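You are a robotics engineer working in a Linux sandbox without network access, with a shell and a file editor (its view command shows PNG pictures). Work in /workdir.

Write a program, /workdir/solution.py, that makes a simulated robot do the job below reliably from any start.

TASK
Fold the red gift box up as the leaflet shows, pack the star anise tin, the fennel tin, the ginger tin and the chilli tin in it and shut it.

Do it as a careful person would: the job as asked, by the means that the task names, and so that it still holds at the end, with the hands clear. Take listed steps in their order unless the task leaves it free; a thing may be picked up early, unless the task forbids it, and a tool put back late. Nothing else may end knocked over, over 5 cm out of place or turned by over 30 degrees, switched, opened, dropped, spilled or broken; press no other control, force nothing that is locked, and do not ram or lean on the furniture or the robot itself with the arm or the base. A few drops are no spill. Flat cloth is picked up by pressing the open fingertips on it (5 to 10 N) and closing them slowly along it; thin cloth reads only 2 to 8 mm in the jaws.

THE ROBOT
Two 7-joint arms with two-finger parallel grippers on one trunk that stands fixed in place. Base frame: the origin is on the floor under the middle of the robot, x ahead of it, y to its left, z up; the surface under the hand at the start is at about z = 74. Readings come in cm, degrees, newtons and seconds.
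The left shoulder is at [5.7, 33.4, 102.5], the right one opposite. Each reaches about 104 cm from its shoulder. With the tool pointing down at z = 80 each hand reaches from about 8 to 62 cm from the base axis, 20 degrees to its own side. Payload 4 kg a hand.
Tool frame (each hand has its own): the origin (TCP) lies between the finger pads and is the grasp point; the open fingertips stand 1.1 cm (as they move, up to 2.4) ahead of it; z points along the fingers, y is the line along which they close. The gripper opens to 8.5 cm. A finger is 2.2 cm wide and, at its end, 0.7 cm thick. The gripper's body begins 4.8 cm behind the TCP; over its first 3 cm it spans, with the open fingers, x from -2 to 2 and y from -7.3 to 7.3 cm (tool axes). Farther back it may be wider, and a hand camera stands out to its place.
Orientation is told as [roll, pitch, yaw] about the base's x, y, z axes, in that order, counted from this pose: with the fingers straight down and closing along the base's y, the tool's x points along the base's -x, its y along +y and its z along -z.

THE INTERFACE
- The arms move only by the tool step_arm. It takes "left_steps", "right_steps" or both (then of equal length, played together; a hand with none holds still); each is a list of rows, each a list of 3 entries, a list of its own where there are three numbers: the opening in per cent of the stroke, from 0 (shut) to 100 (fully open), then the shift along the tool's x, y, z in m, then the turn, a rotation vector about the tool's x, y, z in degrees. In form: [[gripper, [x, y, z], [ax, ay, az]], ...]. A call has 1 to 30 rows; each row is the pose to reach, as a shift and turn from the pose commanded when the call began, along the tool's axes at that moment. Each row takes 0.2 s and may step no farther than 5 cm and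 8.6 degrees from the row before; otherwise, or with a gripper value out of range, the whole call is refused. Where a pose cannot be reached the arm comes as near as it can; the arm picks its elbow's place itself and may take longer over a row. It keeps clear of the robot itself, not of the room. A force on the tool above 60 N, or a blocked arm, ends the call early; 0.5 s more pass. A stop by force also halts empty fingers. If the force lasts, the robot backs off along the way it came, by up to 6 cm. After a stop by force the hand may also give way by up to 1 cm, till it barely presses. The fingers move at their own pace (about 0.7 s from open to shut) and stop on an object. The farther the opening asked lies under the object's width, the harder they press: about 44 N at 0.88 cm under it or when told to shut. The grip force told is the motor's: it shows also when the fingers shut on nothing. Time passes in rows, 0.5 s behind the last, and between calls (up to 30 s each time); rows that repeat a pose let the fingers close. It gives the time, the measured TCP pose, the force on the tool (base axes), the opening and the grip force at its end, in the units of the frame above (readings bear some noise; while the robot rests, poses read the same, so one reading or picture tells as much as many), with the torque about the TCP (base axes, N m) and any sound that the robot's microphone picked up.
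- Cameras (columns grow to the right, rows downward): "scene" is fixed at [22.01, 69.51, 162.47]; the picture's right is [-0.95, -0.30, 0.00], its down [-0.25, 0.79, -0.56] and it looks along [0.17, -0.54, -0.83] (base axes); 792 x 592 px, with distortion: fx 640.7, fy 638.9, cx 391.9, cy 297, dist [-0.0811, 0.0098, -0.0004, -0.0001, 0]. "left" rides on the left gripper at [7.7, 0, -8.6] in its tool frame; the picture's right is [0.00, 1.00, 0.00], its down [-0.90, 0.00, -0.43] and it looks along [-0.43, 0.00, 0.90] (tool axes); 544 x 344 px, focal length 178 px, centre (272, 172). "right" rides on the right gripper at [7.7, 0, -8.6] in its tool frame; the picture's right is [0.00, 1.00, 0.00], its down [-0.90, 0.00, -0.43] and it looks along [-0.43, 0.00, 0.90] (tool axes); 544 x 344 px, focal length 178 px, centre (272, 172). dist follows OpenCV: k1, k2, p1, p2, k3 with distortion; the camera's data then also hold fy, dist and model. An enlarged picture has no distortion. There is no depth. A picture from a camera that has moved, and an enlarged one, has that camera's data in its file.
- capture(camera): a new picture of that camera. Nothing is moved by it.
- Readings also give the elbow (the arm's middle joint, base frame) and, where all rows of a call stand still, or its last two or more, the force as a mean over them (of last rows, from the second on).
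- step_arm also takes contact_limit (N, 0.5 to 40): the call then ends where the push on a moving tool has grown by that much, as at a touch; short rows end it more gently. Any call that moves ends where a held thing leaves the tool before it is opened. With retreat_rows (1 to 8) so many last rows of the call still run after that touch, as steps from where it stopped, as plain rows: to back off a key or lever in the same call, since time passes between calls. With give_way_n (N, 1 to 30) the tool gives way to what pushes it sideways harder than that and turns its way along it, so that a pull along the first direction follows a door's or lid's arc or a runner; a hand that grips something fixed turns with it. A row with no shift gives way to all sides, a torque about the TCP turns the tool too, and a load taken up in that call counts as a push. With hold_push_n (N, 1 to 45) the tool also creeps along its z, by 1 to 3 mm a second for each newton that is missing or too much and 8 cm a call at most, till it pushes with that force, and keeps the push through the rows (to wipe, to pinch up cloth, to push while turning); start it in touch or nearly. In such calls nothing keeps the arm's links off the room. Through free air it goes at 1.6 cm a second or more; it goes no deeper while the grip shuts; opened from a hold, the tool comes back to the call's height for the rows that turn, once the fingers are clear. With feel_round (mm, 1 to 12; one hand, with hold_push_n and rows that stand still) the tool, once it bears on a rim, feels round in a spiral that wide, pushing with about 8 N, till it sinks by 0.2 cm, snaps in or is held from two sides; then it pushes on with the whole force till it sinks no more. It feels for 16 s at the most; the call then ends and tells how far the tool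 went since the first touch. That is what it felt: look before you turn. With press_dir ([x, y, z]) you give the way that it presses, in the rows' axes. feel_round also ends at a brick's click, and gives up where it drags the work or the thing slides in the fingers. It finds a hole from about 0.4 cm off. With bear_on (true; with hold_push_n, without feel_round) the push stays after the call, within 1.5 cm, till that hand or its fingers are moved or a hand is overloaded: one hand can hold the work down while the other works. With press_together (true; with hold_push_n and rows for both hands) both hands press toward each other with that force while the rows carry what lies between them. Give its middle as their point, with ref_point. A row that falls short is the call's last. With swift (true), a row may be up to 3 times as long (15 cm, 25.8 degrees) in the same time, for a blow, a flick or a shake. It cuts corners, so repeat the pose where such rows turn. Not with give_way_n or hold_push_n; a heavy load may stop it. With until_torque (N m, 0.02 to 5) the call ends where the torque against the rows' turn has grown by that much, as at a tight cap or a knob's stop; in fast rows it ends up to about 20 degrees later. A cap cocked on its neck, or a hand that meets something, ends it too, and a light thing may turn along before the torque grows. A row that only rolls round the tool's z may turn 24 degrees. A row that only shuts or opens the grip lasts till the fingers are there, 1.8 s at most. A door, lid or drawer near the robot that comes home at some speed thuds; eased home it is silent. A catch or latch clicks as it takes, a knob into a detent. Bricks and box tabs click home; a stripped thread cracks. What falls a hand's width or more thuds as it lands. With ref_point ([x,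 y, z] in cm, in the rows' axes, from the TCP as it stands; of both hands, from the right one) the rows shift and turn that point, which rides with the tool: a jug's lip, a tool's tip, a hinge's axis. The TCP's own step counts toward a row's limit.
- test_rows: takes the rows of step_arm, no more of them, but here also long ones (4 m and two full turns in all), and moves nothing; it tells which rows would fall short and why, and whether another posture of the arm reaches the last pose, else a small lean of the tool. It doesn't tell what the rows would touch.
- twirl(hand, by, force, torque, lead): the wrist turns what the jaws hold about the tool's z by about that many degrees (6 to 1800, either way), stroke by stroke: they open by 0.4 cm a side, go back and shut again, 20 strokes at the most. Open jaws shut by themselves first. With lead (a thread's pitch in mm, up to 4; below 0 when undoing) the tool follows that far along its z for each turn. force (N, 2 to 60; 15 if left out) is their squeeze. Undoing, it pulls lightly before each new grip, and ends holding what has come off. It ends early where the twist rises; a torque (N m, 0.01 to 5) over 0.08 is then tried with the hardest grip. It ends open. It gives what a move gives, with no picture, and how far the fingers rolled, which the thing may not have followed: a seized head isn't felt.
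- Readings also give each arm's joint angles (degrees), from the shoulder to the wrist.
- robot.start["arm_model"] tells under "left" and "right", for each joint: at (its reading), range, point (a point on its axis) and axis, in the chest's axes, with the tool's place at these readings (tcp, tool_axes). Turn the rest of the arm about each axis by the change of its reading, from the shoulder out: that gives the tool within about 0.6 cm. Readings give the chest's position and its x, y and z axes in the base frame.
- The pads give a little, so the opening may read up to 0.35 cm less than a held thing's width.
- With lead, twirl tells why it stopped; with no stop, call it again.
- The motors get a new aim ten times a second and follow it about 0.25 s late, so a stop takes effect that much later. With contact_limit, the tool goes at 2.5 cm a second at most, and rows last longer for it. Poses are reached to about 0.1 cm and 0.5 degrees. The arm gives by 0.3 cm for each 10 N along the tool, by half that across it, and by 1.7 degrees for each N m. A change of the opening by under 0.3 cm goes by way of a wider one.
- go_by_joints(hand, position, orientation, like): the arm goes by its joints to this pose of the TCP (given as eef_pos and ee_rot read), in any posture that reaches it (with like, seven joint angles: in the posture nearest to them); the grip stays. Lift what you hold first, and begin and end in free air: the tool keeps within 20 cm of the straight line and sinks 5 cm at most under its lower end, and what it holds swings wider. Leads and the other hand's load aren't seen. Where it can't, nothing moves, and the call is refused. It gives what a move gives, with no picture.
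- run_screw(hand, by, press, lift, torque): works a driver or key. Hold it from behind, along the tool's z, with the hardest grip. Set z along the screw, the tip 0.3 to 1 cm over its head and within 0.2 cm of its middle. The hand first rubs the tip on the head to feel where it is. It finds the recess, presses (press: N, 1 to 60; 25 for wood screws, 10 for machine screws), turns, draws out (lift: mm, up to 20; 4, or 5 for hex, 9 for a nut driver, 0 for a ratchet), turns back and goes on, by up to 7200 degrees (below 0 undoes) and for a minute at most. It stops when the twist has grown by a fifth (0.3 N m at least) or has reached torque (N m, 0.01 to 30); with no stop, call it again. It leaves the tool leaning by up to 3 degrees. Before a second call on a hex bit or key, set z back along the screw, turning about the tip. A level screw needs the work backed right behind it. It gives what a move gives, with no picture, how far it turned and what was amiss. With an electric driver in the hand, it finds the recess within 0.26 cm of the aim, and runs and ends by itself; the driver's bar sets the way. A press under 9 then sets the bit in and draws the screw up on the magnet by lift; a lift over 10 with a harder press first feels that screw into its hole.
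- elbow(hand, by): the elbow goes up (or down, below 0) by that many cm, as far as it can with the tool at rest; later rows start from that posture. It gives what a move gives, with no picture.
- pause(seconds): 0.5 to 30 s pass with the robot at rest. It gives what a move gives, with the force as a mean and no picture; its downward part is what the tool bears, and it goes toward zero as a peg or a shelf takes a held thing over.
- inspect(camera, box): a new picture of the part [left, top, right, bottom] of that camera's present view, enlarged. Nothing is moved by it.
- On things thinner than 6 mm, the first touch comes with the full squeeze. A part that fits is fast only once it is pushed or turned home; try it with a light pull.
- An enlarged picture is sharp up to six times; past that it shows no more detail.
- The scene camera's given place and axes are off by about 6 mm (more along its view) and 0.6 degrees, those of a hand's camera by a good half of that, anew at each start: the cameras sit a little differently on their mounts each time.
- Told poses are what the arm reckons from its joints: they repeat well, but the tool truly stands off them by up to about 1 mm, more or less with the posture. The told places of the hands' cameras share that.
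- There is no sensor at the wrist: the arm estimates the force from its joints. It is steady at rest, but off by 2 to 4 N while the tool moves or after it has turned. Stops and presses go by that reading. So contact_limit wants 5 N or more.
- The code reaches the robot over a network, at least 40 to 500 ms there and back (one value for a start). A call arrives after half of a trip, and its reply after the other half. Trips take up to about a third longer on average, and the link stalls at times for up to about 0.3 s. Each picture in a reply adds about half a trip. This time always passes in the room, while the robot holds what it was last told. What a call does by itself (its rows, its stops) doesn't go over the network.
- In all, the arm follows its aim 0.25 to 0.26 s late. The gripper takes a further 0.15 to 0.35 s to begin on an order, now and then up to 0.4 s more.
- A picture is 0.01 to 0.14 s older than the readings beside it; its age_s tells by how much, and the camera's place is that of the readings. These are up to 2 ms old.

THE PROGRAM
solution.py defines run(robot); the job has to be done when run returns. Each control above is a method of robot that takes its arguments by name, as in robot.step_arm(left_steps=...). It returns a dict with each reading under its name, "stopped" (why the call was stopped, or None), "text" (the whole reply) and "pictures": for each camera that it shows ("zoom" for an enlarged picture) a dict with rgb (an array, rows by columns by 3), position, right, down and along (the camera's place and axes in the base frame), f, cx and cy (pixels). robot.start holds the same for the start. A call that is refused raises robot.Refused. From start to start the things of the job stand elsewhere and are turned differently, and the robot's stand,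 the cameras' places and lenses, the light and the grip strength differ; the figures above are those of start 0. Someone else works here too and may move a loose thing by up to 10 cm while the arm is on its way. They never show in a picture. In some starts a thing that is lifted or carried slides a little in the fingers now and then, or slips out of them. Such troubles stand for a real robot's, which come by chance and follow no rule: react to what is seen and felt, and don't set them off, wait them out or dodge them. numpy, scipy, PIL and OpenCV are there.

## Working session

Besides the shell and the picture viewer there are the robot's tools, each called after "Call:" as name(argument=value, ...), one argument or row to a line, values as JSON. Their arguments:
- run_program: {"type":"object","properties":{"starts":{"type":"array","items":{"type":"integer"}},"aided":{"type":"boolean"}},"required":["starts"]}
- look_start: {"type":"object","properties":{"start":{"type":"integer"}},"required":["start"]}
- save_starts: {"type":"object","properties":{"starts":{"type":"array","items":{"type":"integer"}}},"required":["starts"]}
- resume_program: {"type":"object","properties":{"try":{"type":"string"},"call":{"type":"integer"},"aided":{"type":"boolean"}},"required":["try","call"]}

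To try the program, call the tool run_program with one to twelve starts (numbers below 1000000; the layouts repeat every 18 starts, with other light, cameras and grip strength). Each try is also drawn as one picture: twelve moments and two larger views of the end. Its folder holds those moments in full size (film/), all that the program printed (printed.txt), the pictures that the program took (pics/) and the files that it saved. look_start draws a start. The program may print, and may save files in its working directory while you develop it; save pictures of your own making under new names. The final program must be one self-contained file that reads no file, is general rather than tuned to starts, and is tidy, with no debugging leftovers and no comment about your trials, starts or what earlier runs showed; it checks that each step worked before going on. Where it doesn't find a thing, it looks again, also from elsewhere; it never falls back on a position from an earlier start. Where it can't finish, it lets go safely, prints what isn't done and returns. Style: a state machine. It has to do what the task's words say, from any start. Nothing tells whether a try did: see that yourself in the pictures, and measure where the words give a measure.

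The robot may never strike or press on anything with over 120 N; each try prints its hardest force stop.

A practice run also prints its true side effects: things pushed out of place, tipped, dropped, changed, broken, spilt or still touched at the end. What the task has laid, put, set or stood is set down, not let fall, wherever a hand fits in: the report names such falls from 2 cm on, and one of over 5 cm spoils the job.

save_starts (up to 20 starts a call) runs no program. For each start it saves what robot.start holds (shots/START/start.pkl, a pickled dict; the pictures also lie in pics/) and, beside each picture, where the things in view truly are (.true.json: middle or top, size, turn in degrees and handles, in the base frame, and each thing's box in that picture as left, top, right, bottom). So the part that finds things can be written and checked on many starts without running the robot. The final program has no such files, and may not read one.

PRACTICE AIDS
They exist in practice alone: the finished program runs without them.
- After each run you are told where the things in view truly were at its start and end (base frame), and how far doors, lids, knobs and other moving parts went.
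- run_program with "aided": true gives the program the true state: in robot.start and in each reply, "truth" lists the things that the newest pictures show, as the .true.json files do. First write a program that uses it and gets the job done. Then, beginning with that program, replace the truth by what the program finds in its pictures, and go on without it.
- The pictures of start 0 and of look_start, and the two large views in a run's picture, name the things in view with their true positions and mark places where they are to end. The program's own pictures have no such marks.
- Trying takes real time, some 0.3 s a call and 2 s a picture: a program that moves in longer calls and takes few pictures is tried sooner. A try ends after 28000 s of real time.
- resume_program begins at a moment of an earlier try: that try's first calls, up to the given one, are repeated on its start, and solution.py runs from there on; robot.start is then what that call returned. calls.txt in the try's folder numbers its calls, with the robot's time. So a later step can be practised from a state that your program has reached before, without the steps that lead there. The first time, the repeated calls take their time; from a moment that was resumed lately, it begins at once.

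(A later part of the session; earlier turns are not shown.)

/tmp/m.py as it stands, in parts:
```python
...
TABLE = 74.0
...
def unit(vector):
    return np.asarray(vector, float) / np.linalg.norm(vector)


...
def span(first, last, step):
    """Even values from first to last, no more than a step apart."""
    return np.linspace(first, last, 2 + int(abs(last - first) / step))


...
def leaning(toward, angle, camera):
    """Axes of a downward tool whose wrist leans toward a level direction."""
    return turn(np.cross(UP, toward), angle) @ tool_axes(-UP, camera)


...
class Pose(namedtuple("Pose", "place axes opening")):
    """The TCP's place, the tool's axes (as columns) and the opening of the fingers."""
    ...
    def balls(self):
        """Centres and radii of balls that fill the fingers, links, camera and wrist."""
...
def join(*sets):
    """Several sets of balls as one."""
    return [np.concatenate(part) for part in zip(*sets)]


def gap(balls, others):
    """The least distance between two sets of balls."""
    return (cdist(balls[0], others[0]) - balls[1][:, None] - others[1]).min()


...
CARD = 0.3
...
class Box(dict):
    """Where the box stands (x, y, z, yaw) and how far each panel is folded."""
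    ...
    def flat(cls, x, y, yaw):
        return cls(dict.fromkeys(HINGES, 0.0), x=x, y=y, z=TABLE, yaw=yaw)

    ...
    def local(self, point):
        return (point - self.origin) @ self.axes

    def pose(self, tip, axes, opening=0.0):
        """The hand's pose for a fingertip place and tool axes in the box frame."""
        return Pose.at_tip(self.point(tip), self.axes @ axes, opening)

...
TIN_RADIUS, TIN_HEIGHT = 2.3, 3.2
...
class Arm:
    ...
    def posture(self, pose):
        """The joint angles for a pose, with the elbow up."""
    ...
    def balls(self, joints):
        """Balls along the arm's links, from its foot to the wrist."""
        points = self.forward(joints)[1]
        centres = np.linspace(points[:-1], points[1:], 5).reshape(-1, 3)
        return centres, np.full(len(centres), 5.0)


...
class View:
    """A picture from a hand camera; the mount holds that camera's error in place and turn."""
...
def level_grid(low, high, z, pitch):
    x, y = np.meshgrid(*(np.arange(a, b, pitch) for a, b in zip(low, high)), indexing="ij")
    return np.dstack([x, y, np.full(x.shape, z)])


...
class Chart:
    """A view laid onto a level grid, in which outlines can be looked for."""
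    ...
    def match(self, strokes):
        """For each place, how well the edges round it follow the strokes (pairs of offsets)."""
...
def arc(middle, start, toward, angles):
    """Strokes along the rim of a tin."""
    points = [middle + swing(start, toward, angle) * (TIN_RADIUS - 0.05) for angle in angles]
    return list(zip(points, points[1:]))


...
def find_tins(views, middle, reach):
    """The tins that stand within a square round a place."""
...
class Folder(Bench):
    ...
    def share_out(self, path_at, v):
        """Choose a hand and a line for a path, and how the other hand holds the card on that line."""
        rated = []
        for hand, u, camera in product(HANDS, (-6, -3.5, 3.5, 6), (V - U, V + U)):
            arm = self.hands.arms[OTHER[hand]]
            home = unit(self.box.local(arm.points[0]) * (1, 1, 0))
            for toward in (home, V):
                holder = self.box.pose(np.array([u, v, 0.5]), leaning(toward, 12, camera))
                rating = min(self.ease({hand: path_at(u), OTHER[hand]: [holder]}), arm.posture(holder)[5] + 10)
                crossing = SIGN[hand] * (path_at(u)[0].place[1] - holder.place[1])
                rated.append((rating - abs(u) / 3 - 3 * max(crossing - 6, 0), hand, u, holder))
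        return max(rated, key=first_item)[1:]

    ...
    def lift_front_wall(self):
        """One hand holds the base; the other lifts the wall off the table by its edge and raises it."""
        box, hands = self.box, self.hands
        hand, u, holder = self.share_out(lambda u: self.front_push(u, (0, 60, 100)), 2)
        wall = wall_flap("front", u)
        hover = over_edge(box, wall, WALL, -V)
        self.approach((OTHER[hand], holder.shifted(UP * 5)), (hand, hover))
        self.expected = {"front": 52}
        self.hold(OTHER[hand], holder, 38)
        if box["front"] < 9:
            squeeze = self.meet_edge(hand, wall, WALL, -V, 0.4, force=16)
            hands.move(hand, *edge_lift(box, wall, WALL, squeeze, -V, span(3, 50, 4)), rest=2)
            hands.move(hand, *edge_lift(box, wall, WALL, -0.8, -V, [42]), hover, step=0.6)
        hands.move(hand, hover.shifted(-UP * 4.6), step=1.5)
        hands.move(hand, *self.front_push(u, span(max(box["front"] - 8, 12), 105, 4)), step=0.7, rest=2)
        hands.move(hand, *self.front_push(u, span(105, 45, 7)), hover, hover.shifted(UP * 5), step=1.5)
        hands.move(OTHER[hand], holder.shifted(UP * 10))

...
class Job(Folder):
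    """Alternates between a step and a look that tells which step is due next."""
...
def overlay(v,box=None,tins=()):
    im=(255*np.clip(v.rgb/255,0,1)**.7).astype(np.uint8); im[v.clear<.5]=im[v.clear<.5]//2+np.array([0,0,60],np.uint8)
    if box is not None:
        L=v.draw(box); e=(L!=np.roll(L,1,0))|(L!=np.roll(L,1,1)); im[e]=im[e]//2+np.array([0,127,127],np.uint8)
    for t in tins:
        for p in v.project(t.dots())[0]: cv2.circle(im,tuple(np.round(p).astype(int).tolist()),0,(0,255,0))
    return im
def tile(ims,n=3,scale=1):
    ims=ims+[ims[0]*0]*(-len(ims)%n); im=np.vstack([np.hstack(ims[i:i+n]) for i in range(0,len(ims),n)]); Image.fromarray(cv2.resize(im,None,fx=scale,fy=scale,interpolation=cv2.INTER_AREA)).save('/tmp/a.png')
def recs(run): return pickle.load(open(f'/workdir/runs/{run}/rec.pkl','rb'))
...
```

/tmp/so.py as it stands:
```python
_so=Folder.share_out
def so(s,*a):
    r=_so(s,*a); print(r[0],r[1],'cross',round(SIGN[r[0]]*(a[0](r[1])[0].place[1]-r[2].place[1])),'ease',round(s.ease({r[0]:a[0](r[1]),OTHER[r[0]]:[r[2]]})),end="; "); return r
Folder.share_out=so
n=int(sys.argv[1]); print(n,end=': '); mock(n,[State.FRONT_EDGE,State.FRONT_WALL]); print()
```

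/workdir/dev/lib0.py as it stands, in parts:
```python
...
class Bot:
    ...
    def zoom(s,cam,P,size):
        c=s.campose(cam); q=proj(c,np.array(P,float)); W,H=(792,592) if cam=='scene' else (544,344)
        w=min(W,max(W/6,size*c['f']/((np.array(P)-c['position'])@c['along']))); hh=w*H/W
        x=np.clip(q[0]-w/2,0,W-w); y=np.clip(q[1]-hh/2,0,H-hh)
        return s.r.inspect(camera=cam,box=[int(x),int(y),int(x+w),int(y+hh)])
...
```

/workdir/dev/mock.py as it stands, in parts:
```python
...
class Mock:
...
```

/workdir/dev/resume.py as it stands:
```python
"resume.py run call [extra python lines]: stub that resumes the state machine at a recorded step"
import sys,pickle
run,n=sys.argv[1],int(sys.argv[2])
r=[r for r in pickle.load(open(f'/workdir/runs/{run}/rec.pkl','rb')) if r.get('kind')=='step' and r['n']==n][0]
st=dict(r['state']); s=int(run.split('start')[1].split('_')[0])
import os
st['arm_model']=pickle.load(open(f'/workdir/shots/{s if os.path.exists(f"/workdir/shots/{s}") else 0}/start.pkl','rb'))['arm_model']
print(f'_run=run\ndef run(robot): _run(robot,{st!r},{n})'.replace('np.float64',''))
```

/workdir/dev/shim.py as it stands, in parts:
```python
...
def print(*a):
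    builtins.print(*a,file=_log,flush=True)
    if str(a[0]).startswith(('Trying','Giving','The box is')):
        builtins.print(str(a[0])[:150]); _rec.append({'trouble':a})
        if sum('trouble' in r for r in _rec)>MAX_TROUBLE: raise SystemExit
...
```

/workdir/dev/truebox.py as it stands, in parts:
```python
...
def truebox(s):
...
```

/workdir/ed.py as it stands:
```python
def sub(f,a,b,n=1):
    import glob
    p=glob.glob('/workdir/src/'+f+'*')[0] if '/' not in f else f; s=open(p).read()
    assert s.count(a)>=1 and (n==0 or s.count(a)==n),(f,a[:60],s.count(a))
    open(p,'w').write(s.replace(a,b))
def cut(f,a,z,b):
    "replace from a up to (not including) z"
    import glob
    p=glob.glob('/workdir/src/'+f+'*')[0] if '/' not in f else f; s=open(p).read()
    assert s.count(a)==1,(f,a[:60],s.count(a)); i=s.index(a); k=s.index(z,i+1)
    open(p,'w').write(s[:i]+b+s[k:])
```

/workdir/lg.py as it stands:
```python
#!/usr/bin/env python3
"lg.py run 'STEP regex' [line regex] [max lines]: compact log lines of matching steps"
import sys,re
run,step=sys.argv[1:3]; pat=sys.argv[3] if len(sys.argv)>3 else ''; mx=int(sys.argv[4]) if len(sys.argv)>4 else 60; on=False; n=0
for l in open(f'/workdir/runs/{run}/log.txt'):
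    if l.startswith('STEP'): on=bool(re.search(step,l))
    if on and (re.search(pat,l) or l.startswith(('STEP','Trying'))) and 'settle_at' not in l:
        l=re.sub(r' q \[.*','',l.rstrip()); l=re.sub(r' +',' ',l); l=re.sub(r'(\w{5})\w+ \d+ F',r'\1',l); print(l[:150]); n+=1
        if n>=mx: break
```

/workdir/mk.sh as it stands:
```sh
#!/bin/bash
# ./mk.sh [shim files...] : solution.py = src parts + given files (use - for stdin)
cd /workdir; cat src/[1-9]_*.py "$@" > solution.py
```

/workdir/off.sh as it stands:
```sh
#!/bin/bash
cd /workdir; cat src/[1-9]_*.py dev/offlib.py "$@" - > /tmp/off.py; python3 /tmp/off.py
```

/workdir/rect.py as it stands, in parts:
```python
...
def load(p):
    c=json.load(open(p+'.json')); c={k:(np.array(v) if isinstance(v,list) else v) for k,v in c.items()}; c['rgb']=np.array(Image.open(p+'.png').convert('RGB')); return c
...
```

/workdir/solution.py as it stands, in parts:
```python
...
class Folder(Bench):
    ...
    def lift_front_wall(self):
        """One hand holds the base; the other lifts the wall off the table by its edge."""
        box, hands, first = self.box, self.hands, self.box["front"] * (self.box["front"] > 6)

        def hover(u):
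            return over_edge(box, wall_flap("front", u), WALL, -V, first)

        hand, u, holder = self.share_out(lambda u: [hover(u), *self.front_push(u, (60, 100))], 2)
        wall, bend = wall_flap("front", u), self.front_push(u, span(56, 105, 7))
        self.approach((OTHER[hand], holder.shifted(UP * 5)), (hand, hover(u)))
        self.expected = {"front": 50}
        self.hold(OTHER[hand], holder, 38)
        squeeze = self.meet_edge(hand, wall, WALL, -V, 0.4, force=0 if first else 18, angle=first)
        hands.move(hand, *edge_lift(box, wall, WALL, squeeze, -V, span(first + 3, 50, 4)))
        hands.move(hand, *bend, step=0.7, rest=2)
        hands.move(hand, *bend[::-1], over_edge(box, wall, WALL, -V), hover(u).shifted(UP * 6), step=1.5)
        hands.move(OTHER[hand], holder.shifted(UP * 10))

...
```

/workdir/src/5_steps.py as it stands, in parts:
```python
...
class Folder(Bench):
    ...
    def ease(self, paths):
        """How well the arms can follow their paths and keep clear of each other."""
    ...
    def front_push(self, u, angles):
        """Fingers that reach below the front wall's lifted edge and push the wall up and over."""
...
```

```bash
cd /workdir && ./off.sh dev/mock.py <<'E'
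for n in (0,6,14,16):
    r=Mock(n); j=Job(r); j.box=Box.flat(*truebox(n)); A=j.hands.arms
    for u in (3.5,6):
      for nm,toward in (('home',unit(j.box.local(A['left'].points[0])*(1,1,0))),('V',V),('-U',-U),('V-U',unit(V-U))):
        cam=V-U
        holder=j.box.pose(np.array([u,2,.5]),leaning(toward,12,cam)); P=j.front_push(u,(0,60,100))
        ql=A['left'].posture(holder); bl=join(holder.balls(),A['left'].balls(ql))
        print(n,u,nm,'room',[round(gap(bl,join(p.balls(),A['right'].balls(A['right'].posture(p)))),1) for p in P],'ease',[round(A['right'].ease(p)) for p in P],round(A['left'].ease(holder)),ql.round())
E
```

```text
0 3.5 home room [np.float64(-2.4), np.float64(-3.7), np.float64(-1.2)] ease [27, 27, 18] 9 [ 24.  33.   3. 136.   8.  -0. -60.]
0 3.5 V room [np.float64(3.0), np.float64(0.9), np.float64(-2.5)] ease [27, 27, 18] 35 [ 20.  40.  -0. 110.  -1.  41. -48.]
0 3.5 -U room [np.float64(3.6), np.float64(2.3), np.float64(-0.3)] ease [27, 27, 18] 22 [  9.  36.  -1. 123. -28.  25. -13.]
0 3.5 V-U room [np.float64(3.9), np.float64(2.1), np.float64(-1.4)] ease [27, 27, 18] 31 [ 13.  39.  -0. 114. -13.  36. -31.]
0 6 home room [np.float64(-2.5), np.float64(-3.8), np.float64(-1.2)] ease [27, 26, 17] 10 [ 30.  33.   4. 135.  15.   1. -71.]
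0 6 V room [np.float64(3.5), np.float64(1.5), np.float64(-1.3)] ease [27, 26, 17] 36 [ 23.  41.  -0. 109.  -2.  42. -51.]
0 6 -U room [np.float64(3.6), np.float64(2.3), np.float64(0.9)] ease [27, 26, 17] 21 [ 13.  36.  -1. 124. -29.  24. -16.]
0 6 V-U room [np.float64(4.6), np.float64(2.9), np.float64(-0.1)] ease [27, 26, 17] 31 [ 16.  39.  -0. 114. -14.  36. -34.]
6 3.5 home room [np.float64(-1.8), np.float64(-2.6), np.float64(-1.4)] ease [16, 16, 6] -4 [ 24.  31.   3. 149.   0. -11. -66.]
6 3.5 V room [np.float64(1.3), np.float64(-0.2), np.float64(-1.1)] ease [16, 16, 6] 21 [ 16.  36.  -0. 124.  -6.  32. -55.]
6 3.5 -U room [np.float64(2.6), np.float64(2.0), np.float64(0.4)] ease [16, 16, 6] 6 [  3.  32.  -3. 139. -52.  13.   1.]
6 3.5 V-U room [np.float64(2.2), np.float64(1.1), np.float64(-0.2)] ease [16, 16, 6] 15 [  8.  34.  -1. 130. -22.  25. -33.]
6 6 home room [np.float64(-1.8), np.float64(-2.6), np.float64(-1.2)] ease [16, 16, 6] -2 [ 31.  31.   6. 147.   1.  -9. -73.]
6 6 V room [np.float64(2.7), np.float64(1.4), np.float64(1.0)] ease [16, 16, 6] 22 [ 20.  36.  -0. 123.  -7.  33. -58.]
6 6 -U room [np.float64(3.6), np.float64(2.3), np.float64(2.4)] ease [16, 16, 6] 7 [  8.  32.  -3. 138. -54.  12.  -3.]
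6 6 V-U room [np.float64(3.8), np.float64(2.7), np.float64(1.8)] ease [16, 16, 6] 16 [ 12.  34.  -1. 129. -23.  25. -36.]
14 3.5 home room [np.float64(-2.1), np.float64(-3.2), np.float64(-1.3)] ease [22, 21, 12] 5 [ 29.  32.   3. 140.   5.  -4. -65.]
14 3.5 V room [np.float64(2.6), np.float64(1.0), np.float64(-1.3)] ease [22, 21, 12] 30 [ 23.  39.  -0. 115.  -4.  38. -53.]
14 3.5 -U room [np.float64(3.6), np.float64(2.3), np.float64(0.9)] ease [22, 21, 12] 16 [ 12.  34.  -2. 129. -36.  19. -13.]
14 3.5 V-U room [np.float64(3.7), np.float64(2.5), np.float64(0.0)] ease [22, 21, 12] 25 [ 16.  37.  -1. 120. -17.  32. -35.]
14 6 home room [np.float64(-2.2), np.float64(-3.3), np.float64(-1.3)] ease [21, 21, 11] 6 [ 36.  32.   5. 139.  12.  -3. -77.]
14 6 V room [np.float64(3.7), np.float64(2.1), np.float64(0.4)] ease [21, 21, 11] 31 [ 27.  39.  -0. 114.  -5.  39. -56.]
14 6 -U room [np.float64(3.6), np.float64(2.3), np.float64(2.5)] ease [21, 21, 11] 16 [ 17.  34.  -2. 129. -36.  19. -17.]
14 6 V-U room [np.float64(4.9), np.float64(3.7), np.float64(1.7)] ease [21, 21, 11] 25 [ 20.  37.  -1. 120. -18.  32. -38.]
16 3.5 home room [np.float64(-2.4), np.float64(-3.7), np.float64(-1.3)] ease [24, 24, 15] 10 [ 36.  33.   2. 135.   8.   0. -64.]
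16 3.5 V room [np.float64(3.8), np.float64(1.8), np.float64(-0.9)] ease [24, 24, 15] 36 [ 31.  41.  -0. 109.  -3.  42. -52.]
16 3.5 -U room [np.float64(3.6), np.float64(2.3), np.float64(1.3)] ease [24, 24, 15] 22 [ 21.  36.  -1. 123. -30.  23. -17.]
16 3.5 V-U room [np.float64(4.9), np.float64(3.2), np.float64(0.3)] ease [24, 24, 15] 31 [ 24.  39.  -0. 114. -15.  36. -35.]
16 6 home room [np.float64(-2.5), np.float64(-3.7), np.float64(-1.3)] ease [23, 24, 14] 11 [ 41.  33.   3. 134.  14.   1. -75.]
16 6 V room [np.float64(4.5), np.float64(2.7), np.float64(0.5)] ease [23, 24, 14] 37 [ 34.  41.  -0. 108.  -4.  42. -54.]
16 6 -U room [np.float64(3.6), np.float64(2.3), np.float64(2.5)] ease [23, 24, 14] 22 [ 25.  36.  -1. 123. -30.  23. -20.]
16 6 V-U room [np.float64(5.6), np.float64(4.2), np.float64(1.8)] ease [23, 24, 14] 31 [ 28.  39.  -1. 114. -16.  36. -38.]
```

```bash
cd /workdir && python3 - <<'E'
from ed import *
sub('5','for toward in (home, V):','for toward in (home, V, camera, camera - V):')
sub('5','12), 105, 4)), step=0.7','12), 100, 4)), step=0.7')
sub('5','span(105, 45, 7)','span(100, 45, 7)')
sub('5','{"front": 52}','{"front": 50}')
E
cat src/[1-9]_*.py dev/offlib.py dev/mock.py /tmp/so.py > /tmp/m.py; time (seq 0 17 | xargs -P 2 -I{} python3 /tmp/m.py {} 2>&1 | grep . | cut -c1-220)
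```

```text
0: right 6 cross 3 ease 9; right 3.5 cross 6 ease 26; 
1: right -6 cross -8 ease 27; right -6 cross -12 ease 27; 
2: right 6 cross -2 ease 18; right 6 cross -3 ease 24; 
3: right -3.5 cross -13 ease 27; right -3.5 cross -19 ease 27; 
4: right 6 cross 8 ease 16; right 3.5 cross 12 ease 32; 
6: right 3.5 cross 0 ease 6; 6 FRONT_EDGE [] 185  left ease 8 @7/15 q[5, 25, -1, 137, -35, 20, -17] right ease 6 @23/32 q[83, 50, 1, 79, 25, 52, 81]
right 3.5 cross 0 ease 14; 6 FRONT_WALL [] 158  right ease 6 @10/24 q[83, 50, 1, 78, 23, 52, 83]
5: right 6 cross -2 ease 31; right 3.5 cross -3 ease 33; 
7: right 6 cross -1 ease 16; right 3.5 cross -1 ease 23; 
8: right 3.5 cross -14 ease 32; right 3.5 cross -21 ease 35; 
9: right 6 cross 0 ease 18; right 6 cross -1 ease 25; 
10: right 3.5 cross -14 ease 31; right 6 cross -22 ease 35; 
11: right -6 cross -11 ease 4; 11 FRONT_EDGE [] 161  right q7 147..179
right -6 cross -17 ease 4; 11 SLIDE [36, 28] 232  left ease 5 @22/32 q[20, 23, 0, 140, 0, 17, 70] right q7 -175..179
12: right 3.5 cross -15 ease 32; right 3.5 cross -23 ease 36; 
13: right -3.5 cross 4 ease 24; right -3.5 cross 6 ease 32; 13 FRONT_WALL [] 156  right ease 10 @0/24 q[22, -9, -1, 135, -39, 40, 163]
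13 SLIDE [38, 28] 106  left ease 8 @14/20 q[20, 24, 0, 137, 0, 19, -110]
14: right 6 cross 3 ease 11; 14 FRONT_EDGE [] 185  right ease 11 @23/32 q[79, 47, 1, 85, 25, 51, 72]
right 3.5 cross 4 ease 20; 
15: right 3.5 cross -4 ease 32; right 3.5 cross -6 ease 36; 
16: right 6 cross 5 ease 14; right 3.5 cross 8 ease 23; 
17: right 3.5 cross 6 ease 18; right -3.5 cross 9 ease 29; 
real	1m12.299s
user	2m4.821s
sys	0m8.161s
```

```bash
cd /workdir && (python3 dev/resume.py 060_start17 348; echo "STOP_AFTER='LID'") | ./mk.sh dev/shim.py - && tail -c 300 solution.py
```

```text
 0.8859, -0.1513], [-0.8795, 0.4576, 0.1306], [0.4615, 0.8871, -0.0001], [0.0006, -0.0002, 1.0]], 'slides': [False, False, False, False, False, False, False], 'tcp': [43.06, -44.51, 5.87], 'tool_axes': [[-1.0, -0.001, 0.0006], [-0.001, 1.0, 0.0002], [-0.0006, 0.0002, -1.0]]}}},348)
STOP_AFTER='LID'
```

Call:
resume_program(
  try="060_start17",
  call=348,
  aided=true,
)

```text
start 17: the program ran to its end; ended at 1143 s after 85 calls; force stops 0; side effects: none; picture: runs/061_start17/film.png
truly, at the start (base frame, cm): red gift box middle [37.4, 14.2, 74.1], turned -114.0 degrees; star anise tin middle [39.3, -26.7, 76.0], turned 7.0 degrees; red gift box inside top [37.7, 14.1, 74.3], turned -114.0 degrees; fennel tin middle [33.0, -31.4, 76.0], turned 32.0 degrees; ginger tin middle [43.9, -32.9, 76.0], turned 57.0 degrees; chilli tin middle [37.7, -37.6, 76.0], turned 82.0 degrees; red gift box back wall middle [45.8, 10.5, 74.1], turned to -0.0 degrees (shut 90.0, open 0.0); red gift box right back ear middle [40.6, -1.1, 74.1], turned to 0.0 degrees (shut 90.0, open 0.0); red gift box lid middle [54.1, 6.9, 74.1], turned to 0.0 degrees (shut 90.0, open 0.0); red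 gift box right lid wing middle [49.6, -3.6, 74.1], turned to 0.0 degrees (shut 90.0, open 0.0); red gift box right outer wall middle [32.0, 2.0, 74.1], turned to 0.0 degrees (shut 90.0, open 0.0); red gift box right wall top middle [30.6, -1.1, 74.1], turned to 0.0 degrees (shut 90.0, open 0.0); red gift box tuck flap middle [62.0, 3.4, 74.1], turned to -0.0 degrees (shut 90.0, open 0.0); red gift box left lid wing middle [58.8, 17.4, 74.1], turned to 0.0 degrees (shut 90.0, open 0.0); red gift box left back ear middle [50.8, 22.3, 74.1], turned to 0.0 degrees (shut 90.0, open 0.0); red gift box right inner wall middle [29.3, -4.2, 74.1], turned to 0.0 degrees (shut 90.0, open 0.0)
truly, at the end (base frame, cm): red gift box middle [44.0, 16.2, 74.1], turned -90.0 degrees; star anise tin middle [47.1, 19.5, 75.9], turned 67.0 degrees; red gift box inside top [44.4, 16.2, 74.3], turned -90.0 degrees; fennel tin middle [47.3, 12.9, 75.9], turned 107.0 degrees; ginger tin middle [41.8, 19.5, 75.9], turned 83.0 degrees; chilli tin middle [41.8, 12.9, 75.9], turned -178.0 degrees; red gift box left lid wing middle [50.5, 25.4, 86.7], turned to 89.3 degrees (shut 90.0, open 0.0); red gift box right lid wing middle [50.5, 7.0, 86.7], turned to 90.4 degrees (shut 90.0, open 0.0); red gift box left wall top middle [44.0, 26.2, 80.2], turned to 92.6 degrees (shut 90.0, open 0.0); red gift box right wall top middle [44.0, 6.1, 80.2], turned to 91.1 degrees (shut 90.0, open 0.0); red gift box tuck flap middle [53.1, 16.2, 93.8], turned to 51.8 degrees (shut 90.0, open 0.0); red gift box left front ear middle [40.4, 26.2, 77.2], turned to 89.5 degrees (shut 90.0, open 0.0); red gift box right front ear middle [40.5, 6.2, 77.2], turned to 89.5 degrees (shut 90.0, open 0.0); red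 gift box left outer wall middle [44.0, 26.5, 77.2], turned to 89.5 degrees (shut 90.0, open 0.0); red gift box right outer wall middle [44.0, 5.8, 77.2], turned to 89.5 degrees (shut 90.0, open 0.0); red gift box left inner wall middle [44.0, 25.8, 77.2], turned to 86.7 degrees (shut 90.0, open 0.0)
truly, parts that move: red gift box back wall turns from 90 (shut) to 0 (open) degrees: -0 at the start, -0.1 to 91.2 on the way, 84.8 at the end; red gift box right back ear turns from 90 (shut) to 0 (open) degrees: 0 at the start, -6.5 to 154.3 on the way, 89.5 at the end; red gift box lid turns from 90 (shut) to 0 (open) degrees: 0 at the start, -39.6 to 0.2 on the way, -13.6 at the end; red gift box right lid wing turns from 90 (shut) to 0 (open) degrees: 0 at the start, -0.7 to 164.9 on the way, 90.4 at the end; red gift box right outer wall turns from 90 (shut) to 0 (open) degrees: 0 at the start, 0 to 90.5 on the way, 89.5 at the end; red gift box right wall top turns from 90 (shut) to 0 (open) degrees: 0 at the start, -0.7 to 98.1 on the way, 91.1 at the end; red gift box tuck flap turns from 90 (shut) to 0 (open) degrees: -0 at the start, -0.6 to 108.4 on the way, 51.8 at the end; red gift box left lid wing turns from 90 (shut) to 0 (open) degrees: 0 at the start, 0 to 164.4 on the way, 89.3 at the end
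Trying to pack the fennel tin: stopped in row 24 (right hand): the held thing left the tool; the commanded pose is now the measured one
```

```bash
cd /workdir; ./lg.py 061_start17 'TIN' 'tins|pick|  !' 44 | sed 's/ w .*//' | cut -c1-120; ./off.sh <<'E'
run='061_start17'
R=[r for r in recs(run) if r.get('kind')=='tins' and len(r['views'])==1 and r['views'][0]['f']>200]
ims=[]
import glob
fs=sorted(glob.glob(f'/workdir/runs/{run}/pics/*zoom.png')); print(len(fs),[f[-16:] for f in fs[:4]])
for r in R:
    m=r['views'][0]
    for f in fs:
        p=load(f[:-4])
        if np.abs(np.array(p['position'])-m['place']).max()<.05: break
    v=View(p,np.array(r['state']['mounts']['right']),join(*(Pose(*q).balls() for q in m['poses'])))
    mid=r['args'][0]; grid=level_grid(mid[:2]-4,mid[:2]+4,TABLE+CARD+TIN_HEIGHT,.15)
    print(r['n'],m['place'][2].round(1),Chart(v,grid).match(arc(0,U,V,range(0,361,9))).max().round(2))
    ims.append(cv2.resize(overlay(v,None,find_tins([v],mid,12)),(400,300)))
tile(ims,4)
E
```

```text
STEP TIN fennel call 348 t 910.1
 tins 352 4 [0.07 0.14 0.2 0.36]
 . 353 s r pick_ [ 0 -1 -2]
 tins 354 2 [0.14 0.07]
 . 355 s r pick_ [-2 -1 0]
 tins 356 2 [0.07 0.14]
 . 358 s r pick_ [-1 -1 -1]
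 . 359 s r pick_ [ 0 1 -2]
 ! 360 set_tin_down heard: thud
 ! 360 set_tin_down stopped in row 24 (right hand): the held thing left the tool; the commanded pose is now the measured
Trying to pack the fennel tin: stopped in row 24 (right hand): the held thing left the tool; the commanded pose is now t
 tins 367 1 [0.22]
STEP TIN fennel call 367 t 960.7
 tins 371 4 [0.2 0.14 0.36 0.55]
 . 372 s r pick_ [1 0 1]
 . 373 s r pick_ [2 0 0]
 tins 374 1 [0.32]
 . 375 s r pick_ [3 0 1]
 tins 376 1 [0.32]
 . 378 s r pick_ [0 0 0]
 . 379 s r pick_ [-1 2 -2]
 ! 382 touch stopped in row 6 (right hand): the force on the tool changed by as much as was asked; the commanded pose no
 tins 389 2 [0.27 0.31]
STEP TIN ginger call 389 t 1020.8
 tins 393 4 [0.2 0.11 0.32 0.25]
 . 394 s r pick_ [-2 0 -2]
 . 395 s r pick_ [-2 2 0]
 tins 396 2 [0.05 0.11]
 . 397 s r pick_ [ 0 0 -1]
 tins 398 2 [0.16 0.41]
 . 400 s r pick_ [-1 0 2]
 . 401 s r pick_ [-1 1 0]
 tins 411 3 [0.07 0.26 0.22]
STEP TIN chilli call 411 t 1082.6
 tins 415 4 [0.25 0.15 0.39 0.36]
 . 416 s r pick_ [-1 2 0]
 . 417 s r pick_ [-1 0 0]
 tins 418 1 [0.11]
 . 419 s r pick_ [-1 0 0]
 tins 420 1 [0.14]
 . 422 s r pick_ [-1 1 1]
 . 423 s r pick_ [-2 0 -2]
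 tins 433 4 [0.18 0.07 0.27 0.32]
17 ['ics/399_zoom.png', 'ics/405_zoom.png', 'ics/407_zoom.png', 'ics/418_zoom.png']
354 91.7 0.93
356 88.2 0.89
374 91.8 0.91
376 88.2 0.86
396 91.7 0.94
398 88.1 0.9
418 91.7 0.95
420 88.2 0.85
```

View /tmp/a.png

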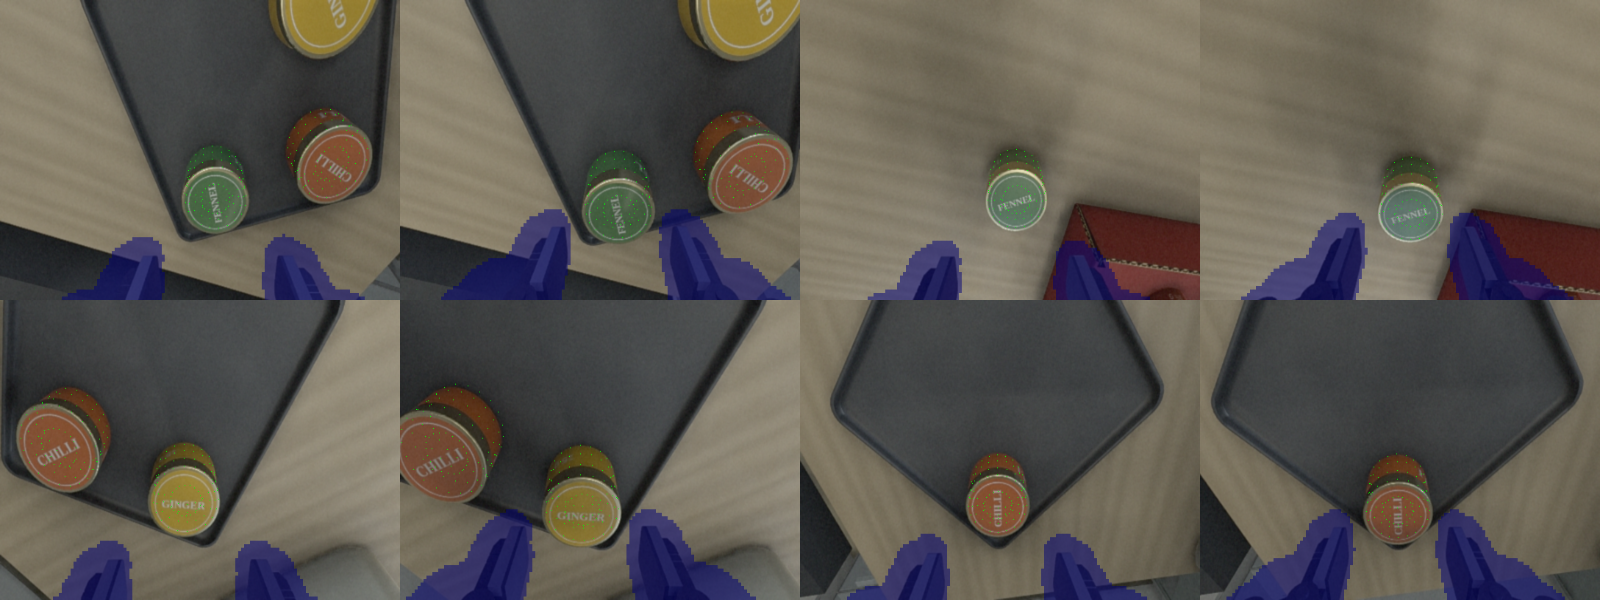

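```bash
cd /workdir; ./mk.sh dev/shim.py; rm -rf /tmp/src062; cp -r src /tmp/src062
```

```text
(no output)
```

Call:
run_program(
  starts=[18,19,21,22,24,26,29,30,31,32,33,34],
  aided=true,
)

```text
start 18: the program ran to its end; ended at 1215 s after 436 calls; force stops 0; side effects: none; picture: runs/062_start18/film.png
truly, at the start (base frame, cm): red gift box middle [38.5, 24.1, 74.1], turned -105.0 degrees; star anise tin middle [36.9, -6.5, 76.0], turned -14.0 degrees; red gift box inside top [38.9, 24.0, 74.3], turned -105.0 degrees; fennel tin middle [29.4, -8.6, 76.0], turned 11.0 degrees; ginger tin middle [39.0, -14.0, 76.0], turned 36.0 degrees; chilli tin middle [31.5, -16.1, 76.0], turned 61.0 degrees; red t-shirt middle [68.8, -28.3, 78.8], its own corners (two of the hem, then the upper outer ends) [[78.2, -27.4, 74.7], [67.8, -30.2, 74.6], [76.9, -15.3, 75.6], [75.7, -34.2, 74.5]], the middle of its top edge [57.8, -25.0, 74.9], 12% lying open; red gift box back wall middle [47.4, 21.6, 74.1], turned to -0.0 degrees (shut 90.0, open 0.0); spice tray middle [34.2, -11.3, 74.6], turned 16.0 degrees; red gift box left back ear middle [50.6, 34.0, 74.1], turned to 0.0 degrees (shut 90.0, open 0.0); red gift box lid middle [56.1, 19.3, 74.1], turned to -0.0 degrees (shut 90.0, open 0.0); red gift box right lid wing middle [53.2, 8.2, 74.1], turned to 0.0 degrees (shut 90.0, open 0.0); red gift box left lid wing middle [59.2, 30.3, 74.1], turned to 0.0 degrees (shut 90.0, open 0.0); red gift box left outer wall middle [42.0, 37.0, 74.1], turned to 0.0 degrees (shut 90.0, open 0.0); red gift box left wall top middle [42.9, 40.3, 74.1], turned to 0.0 degrees (shut 90.0, open 0.0); red gift box right back ear middle [43.9, 9.4, 74.1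], turned to 0.0 degrees (shut 90.0, open 0.0)
truly, at the end (base frame, cm): red gift box middle [44.1, 16.0, 74.1], turned -91.0 degrees; red gift box right wall top middle [44.0, 6.0, 80.2], turned to 91.5 degrees (shut 90.0, open 0.0); red gift box left wall top middle [44.3, 26.0, 80.2], turned to 92.2 degrees (shut 90.0, open 0.0); red gift box right lid wing middle [44.0, 6.8, 77.8], turned to 89.0 degrees (shut 90.0, open 0.0); red gift box right outer wall middle [44.0, 5.7, 77.2], turned to 89.5 degrees (shut 90.0, open 0.0); red gift box right front ear middle [40.5, 6.1, 77.2], turned to 89.5 degrees (shut 90.0, open 0.0); red gift box right inner wall middle [44.0, 6.4, 77.2], turned to 87.8 degrees (shut 90.0, open 0.0); red gift box left lid wing middle [44.2, 25.3, 77.8], turned to 89.4 degrees (shut 90.0, open 0.0); red gift box left front ear middle [40.7, 26.1, 77.2], turned to 89.5 degrees (shut 90.0, open 0.0); red gift box left outer wall middle [44.3, 26.4, 77.2], turned to 89.6 degrees (shut 90.0, open 0.0); red gift box left inner wall middle [44.3, 25.7, 77.2], turned to 87.1 degrees (shut 90.0, open 0.0); red gift box lid middle [44.2, 16.0, 80.1], turned to 90.1 degrees (shut 90.0, open 0.0); spice tray middle [34.2, -11.3, 74.6], turned 16.0 degrees; red gift box tuck flap middle [38.2, 16.1, 77.3], turned to 89.4 degrees (shut 90.0, open 0.0); red gift box front wall middle [37.8, 16.1, 77.2], turned to 87.3 degrees (shut 90.0, open 0.0); red gift box back wall middle [50.2, 15.9, 77.2], turned to 91.2 degrees (shut 90.0, open 0.0)
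truly, parts that move: red gift box back wall turns from 90 (shut) to 0 (open) degrees: -0 at the start, -0.1 to 91.2 on the way, 91.2 at the end; red gift box left back ear turns from 90 (shut) to 0 (open) degrees: 0 at the start, -25.2 to 155.3 on the way, 89.5 at the end; red gift box lid turns from 90 (shut) to 0 (open) degrees: -0 at the start, -40.5 to 90.1 on the way, 90.1 at the end; red gift box right lid wing turns from 90 (shut) to 0 (open) degrees: 0 at the start, 0 to 163.1 on the way, 89 at the end; red gift box left lid wing turns from 90 (shut) to 0 (open) degrees: 0 at the start, 0 to 163.5 on the way, 89.4 at the end; red gift box left outer wall turns from 90 (shut) to 0 (open) degrees: 0 at the start, 0 to 90.5 on the way, 89.6 at the end; red gift box left wall top turns from 90 (shut) to 0 (open) degrees: 0 at the start, -0.7 to 99.2 on the way, 92.2 at the end; red gift box right back ear turns from 90 (shut) to 0 (open) degrees: 0 at the start, -4.9 to 155.5 on the way, 89.6 at the end
The box is folded, packed and shut.

start 19: the program ran to its end; ended at 605 s after 219 calls; force stops 0; side effects: none; picture: runs/062_start19/film.png
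truly, at the start (base frame, cm): red gift box middle [44.5, 18.3, 74.1], turned -59.0 degrees; star anise tin middle [46.5, -30.0, 76.0], turned -102.0 degrees; red gift box inside top [44.8, 18.5, 74.3], turned -59.0 degrees; fennel tin middle [44.0, -22.6, 76.0], turned -77.0 degrees; ginger tin middle [39.1, -32.4, 76.0], turned -52.0 degrees; chilli tin middle [36.6, -25.0, 76.0], turned -27.0 degrees; red gift box right back ear middle [58.9, 12.1, 74.1], turned to 0.0 degrees (shut 90.0, open 0.0); red gift box back wall middle [52.3, 23.1, 74.1], turned to -0.0 degrees (shut 90.0, open 0.0); red gift box right outer wall middle [51.5, 6.8, 74.1], turned to 0.0 degrees (shut 90.0, open 0.0); red gift box right wall top middle [53.2, 4.0, 74.1], turned to 0.0 degrees (shut 90.0, open 0.0); red t-shirt middle [73.8, -33.2, 78.8], its own corners (two of the hem, then the upper outer ends) [[83.2, -32.4, 74.7], [72.8, -35.1, 74.6], [81.9, -20.3, 75.6], [80.7, -39.2, 74.5]], the middle of its top edge [62.8, -30.0, 74.9], 12% lying open; spice tray middle [41.6, -27.5, 74.6], turned -72.0 degrees; red gift box right lid wing middle [66.1, 18.1, 74.1], turned to 0.0 degrees (shut 90.0, open 0.0); red gift box right inner wall middle [55.0, 1.1, 74.1], turned to 0.0 degrees (shut 90.0, open 0.0); red gift box lid middle [60.0, 27.8, 74.1], turned to -0.0 degrees (shut 90.0, open 0.0); red gift box right front ear middle [43.4, 2.7, 74.1], turned to -0.0 degrees (shut 90.0, open 0.0)
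truly, at the end (base frame, cm): red gift box middle [43.4, 28.1, 74.2], turned -91.0 degrees; star anise tin middle [46.5, -30.0, 76.0], turned -102.0 degrees; red gift box inside top [43.8, 28.0, 74.3], turned -91.0 degrees; fennel tin middle [44.0, -22.6, 76.0], turned -77.0 degrees; ginger tin middle [39.1, -32.4, 76.0], turned -52.0 degrees; chilli tin middle [36.6, -25.0, 76.0], turned -27.0 degrees; red gift box left inner wall middle [43.7, 48.2, 74.2], turned to 0.6 degrees (shut 90.0, open 0.0); red gift box left wall top middle [43.6, 44.8, 74.2], turned to -0.6 degrees (shut 90.0, open 0.0); red gift box right back ear middle [50.8, 15.2, 76.7], turned to -0.8 degrees (shut 90.0, open 0.0); red gift box left outer wall middle [43.6, 41.5, 74.2], turned to -0.0 degrees (shut 90.0, open 0.0); red gift box left front ear middle [40.1, 38.4, 77.1], turned to 83.6 degrees (shut 90.0, open 0.0); red gift box right lid wing middle [55.3, 16.4, 84.9], turned to 0.2 degrees (shut 90.0, open 0.0); red gift box left back ear middle [48.7, 38.1, 78.0], turned to 86.9 degrees (shut 90.0, open 0.0); red gift box right inner wall middle [43.2, 7.9, 74.2], turned to 0.6 degrees (shut 90.0, open 0.0); red gift box right wall top middle [43.2, 11.3, 74.2], turned to -0.6 degrees (shut 90.0, open 0.0); red gift box right outer wall middle [43.3, 14.7, 74.2], turned to 0.1 degrees (shut 90.0, open 0.0)
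truly, parts that move: red gift box right back ear turns from 90 (shut) to 0 (open) degrees: 0 at the start, -5 to 0.1 on the way, -0.8 at the end; red gift box back wall turns from 90 (shut) to 0 (open) degrees: -0 at the start, -0.1 to 61.6 on the way, 61.4 at the end; red gift box right outer wall turns from 90 (shut) to 0 (open) degrees: 0 at the start, 0 to 0.3 on the way, 0.1 at the end; red gift box right wall top turns from 90 (shut) to 0 (open) degrees: 0 at the start, -0.7 to 0.1 on the way, -0.6 at the end; red gift box right lid wing turns from 90 (shut) to 0 (open) degrees: 0 at the start, 0 to 0.2 on the way, 0.2 at the end; red gift box right inner wall turns from 90 (shut) to 0 (open) degrees: 0 at the start, 0 to 0.8 on the way, 0.6 at the end; red gift box lid turns from 90 (shut) to 0 (open) degrees: -0 at the start, -0 to 0.2 on the way, -0 at the end; red gift box right front ear turns from 90 (shut) to 0 (open) degrees: -0 at the start, -73.4 to 153.4 on the way, 82.4 at the end
Trying to fold the right back ear in: the box is no longer where it was
Trying to fold the right back ear in: the box is no longer where it was
Trying to fold the right back ear in: the box is no longer where it was
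Trying to fold the right back ear in: the box is no longer where it was
Trying to fold the right back ear in: the box is no longer where it was

start 21: the program ran to its end; ended at 1325 s after 471 calls; force stops 0; side effects: none; picture: runs/062_start21/film.png
truly, at the start (base frame, cm): red gift box middle [47.7, 26.7, 74.1], turned 35.0 degrees; star anise tin middle [42.5, -29.5, 76.0], turned -118.0 degrees; red gift box inside top [47.5, 27.0, 74.3], turned 35.0 degrees; fennel tin middle [42.1, -21.7, 76.0], turned -93.0 degrees; ginger tin middle [34.7, -29.8, 76.0], turned -68.0 degrees; chilli tin middle [34.4, -22.0, 76.0], turned -43.0 degrees; red gift box front wall middle [53.0, 19.2, 74.1], turned to 0.0 degrees (shut 90.0, open 0.0); red gift box left front ear middle [42.5, 12.0, 74.1], turned to -0.0 degrees (shut 90.0, open 0.0); red gift box left outer wall middle [36.7, 19.0, 74.1], turned to 0.0 degrees (shut 90.0, open 0.0); red gift box right front ear middle [63.3, 26.6, 74.1], turned to -0.0 degrees (shut 90.0, open 0.0); red gift box back wall middle [42.4, 34.2, 74.1], turned to -0.0 degrees (shut 90.0, open 0.0); red gift box right outer wall middle [58.7, 34.4, 74.1], turned to 0.0 degrees (shut 90.0, open 0.0); red gift box left wall top middle [34.0, 17.1, 74.1], turned to 0.0 degrees (shut 90.0, open 0.0); red t-shirt middle [63.8, -28.2, 78.8], its own corners (two of the hem, then the upper outer ends) [[73.2, -27.4, 74.7], [62.8, -30.1, 74.6], [71.9, -15.3, 75.6], [70.7, -34.2, 74.5]], the middle of its top edge [52.8, -25.0, 74.9], 12% lying open; red gift box left back ear middle [32.1, 26.8, 74.1], turned to 0.0 degrees (shut 90.0, open 0.0); red gift box right wall top middle [61.5, 36.3, 74.1], turned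 to 0.0 degrees (shut 90.0, open 0.0)
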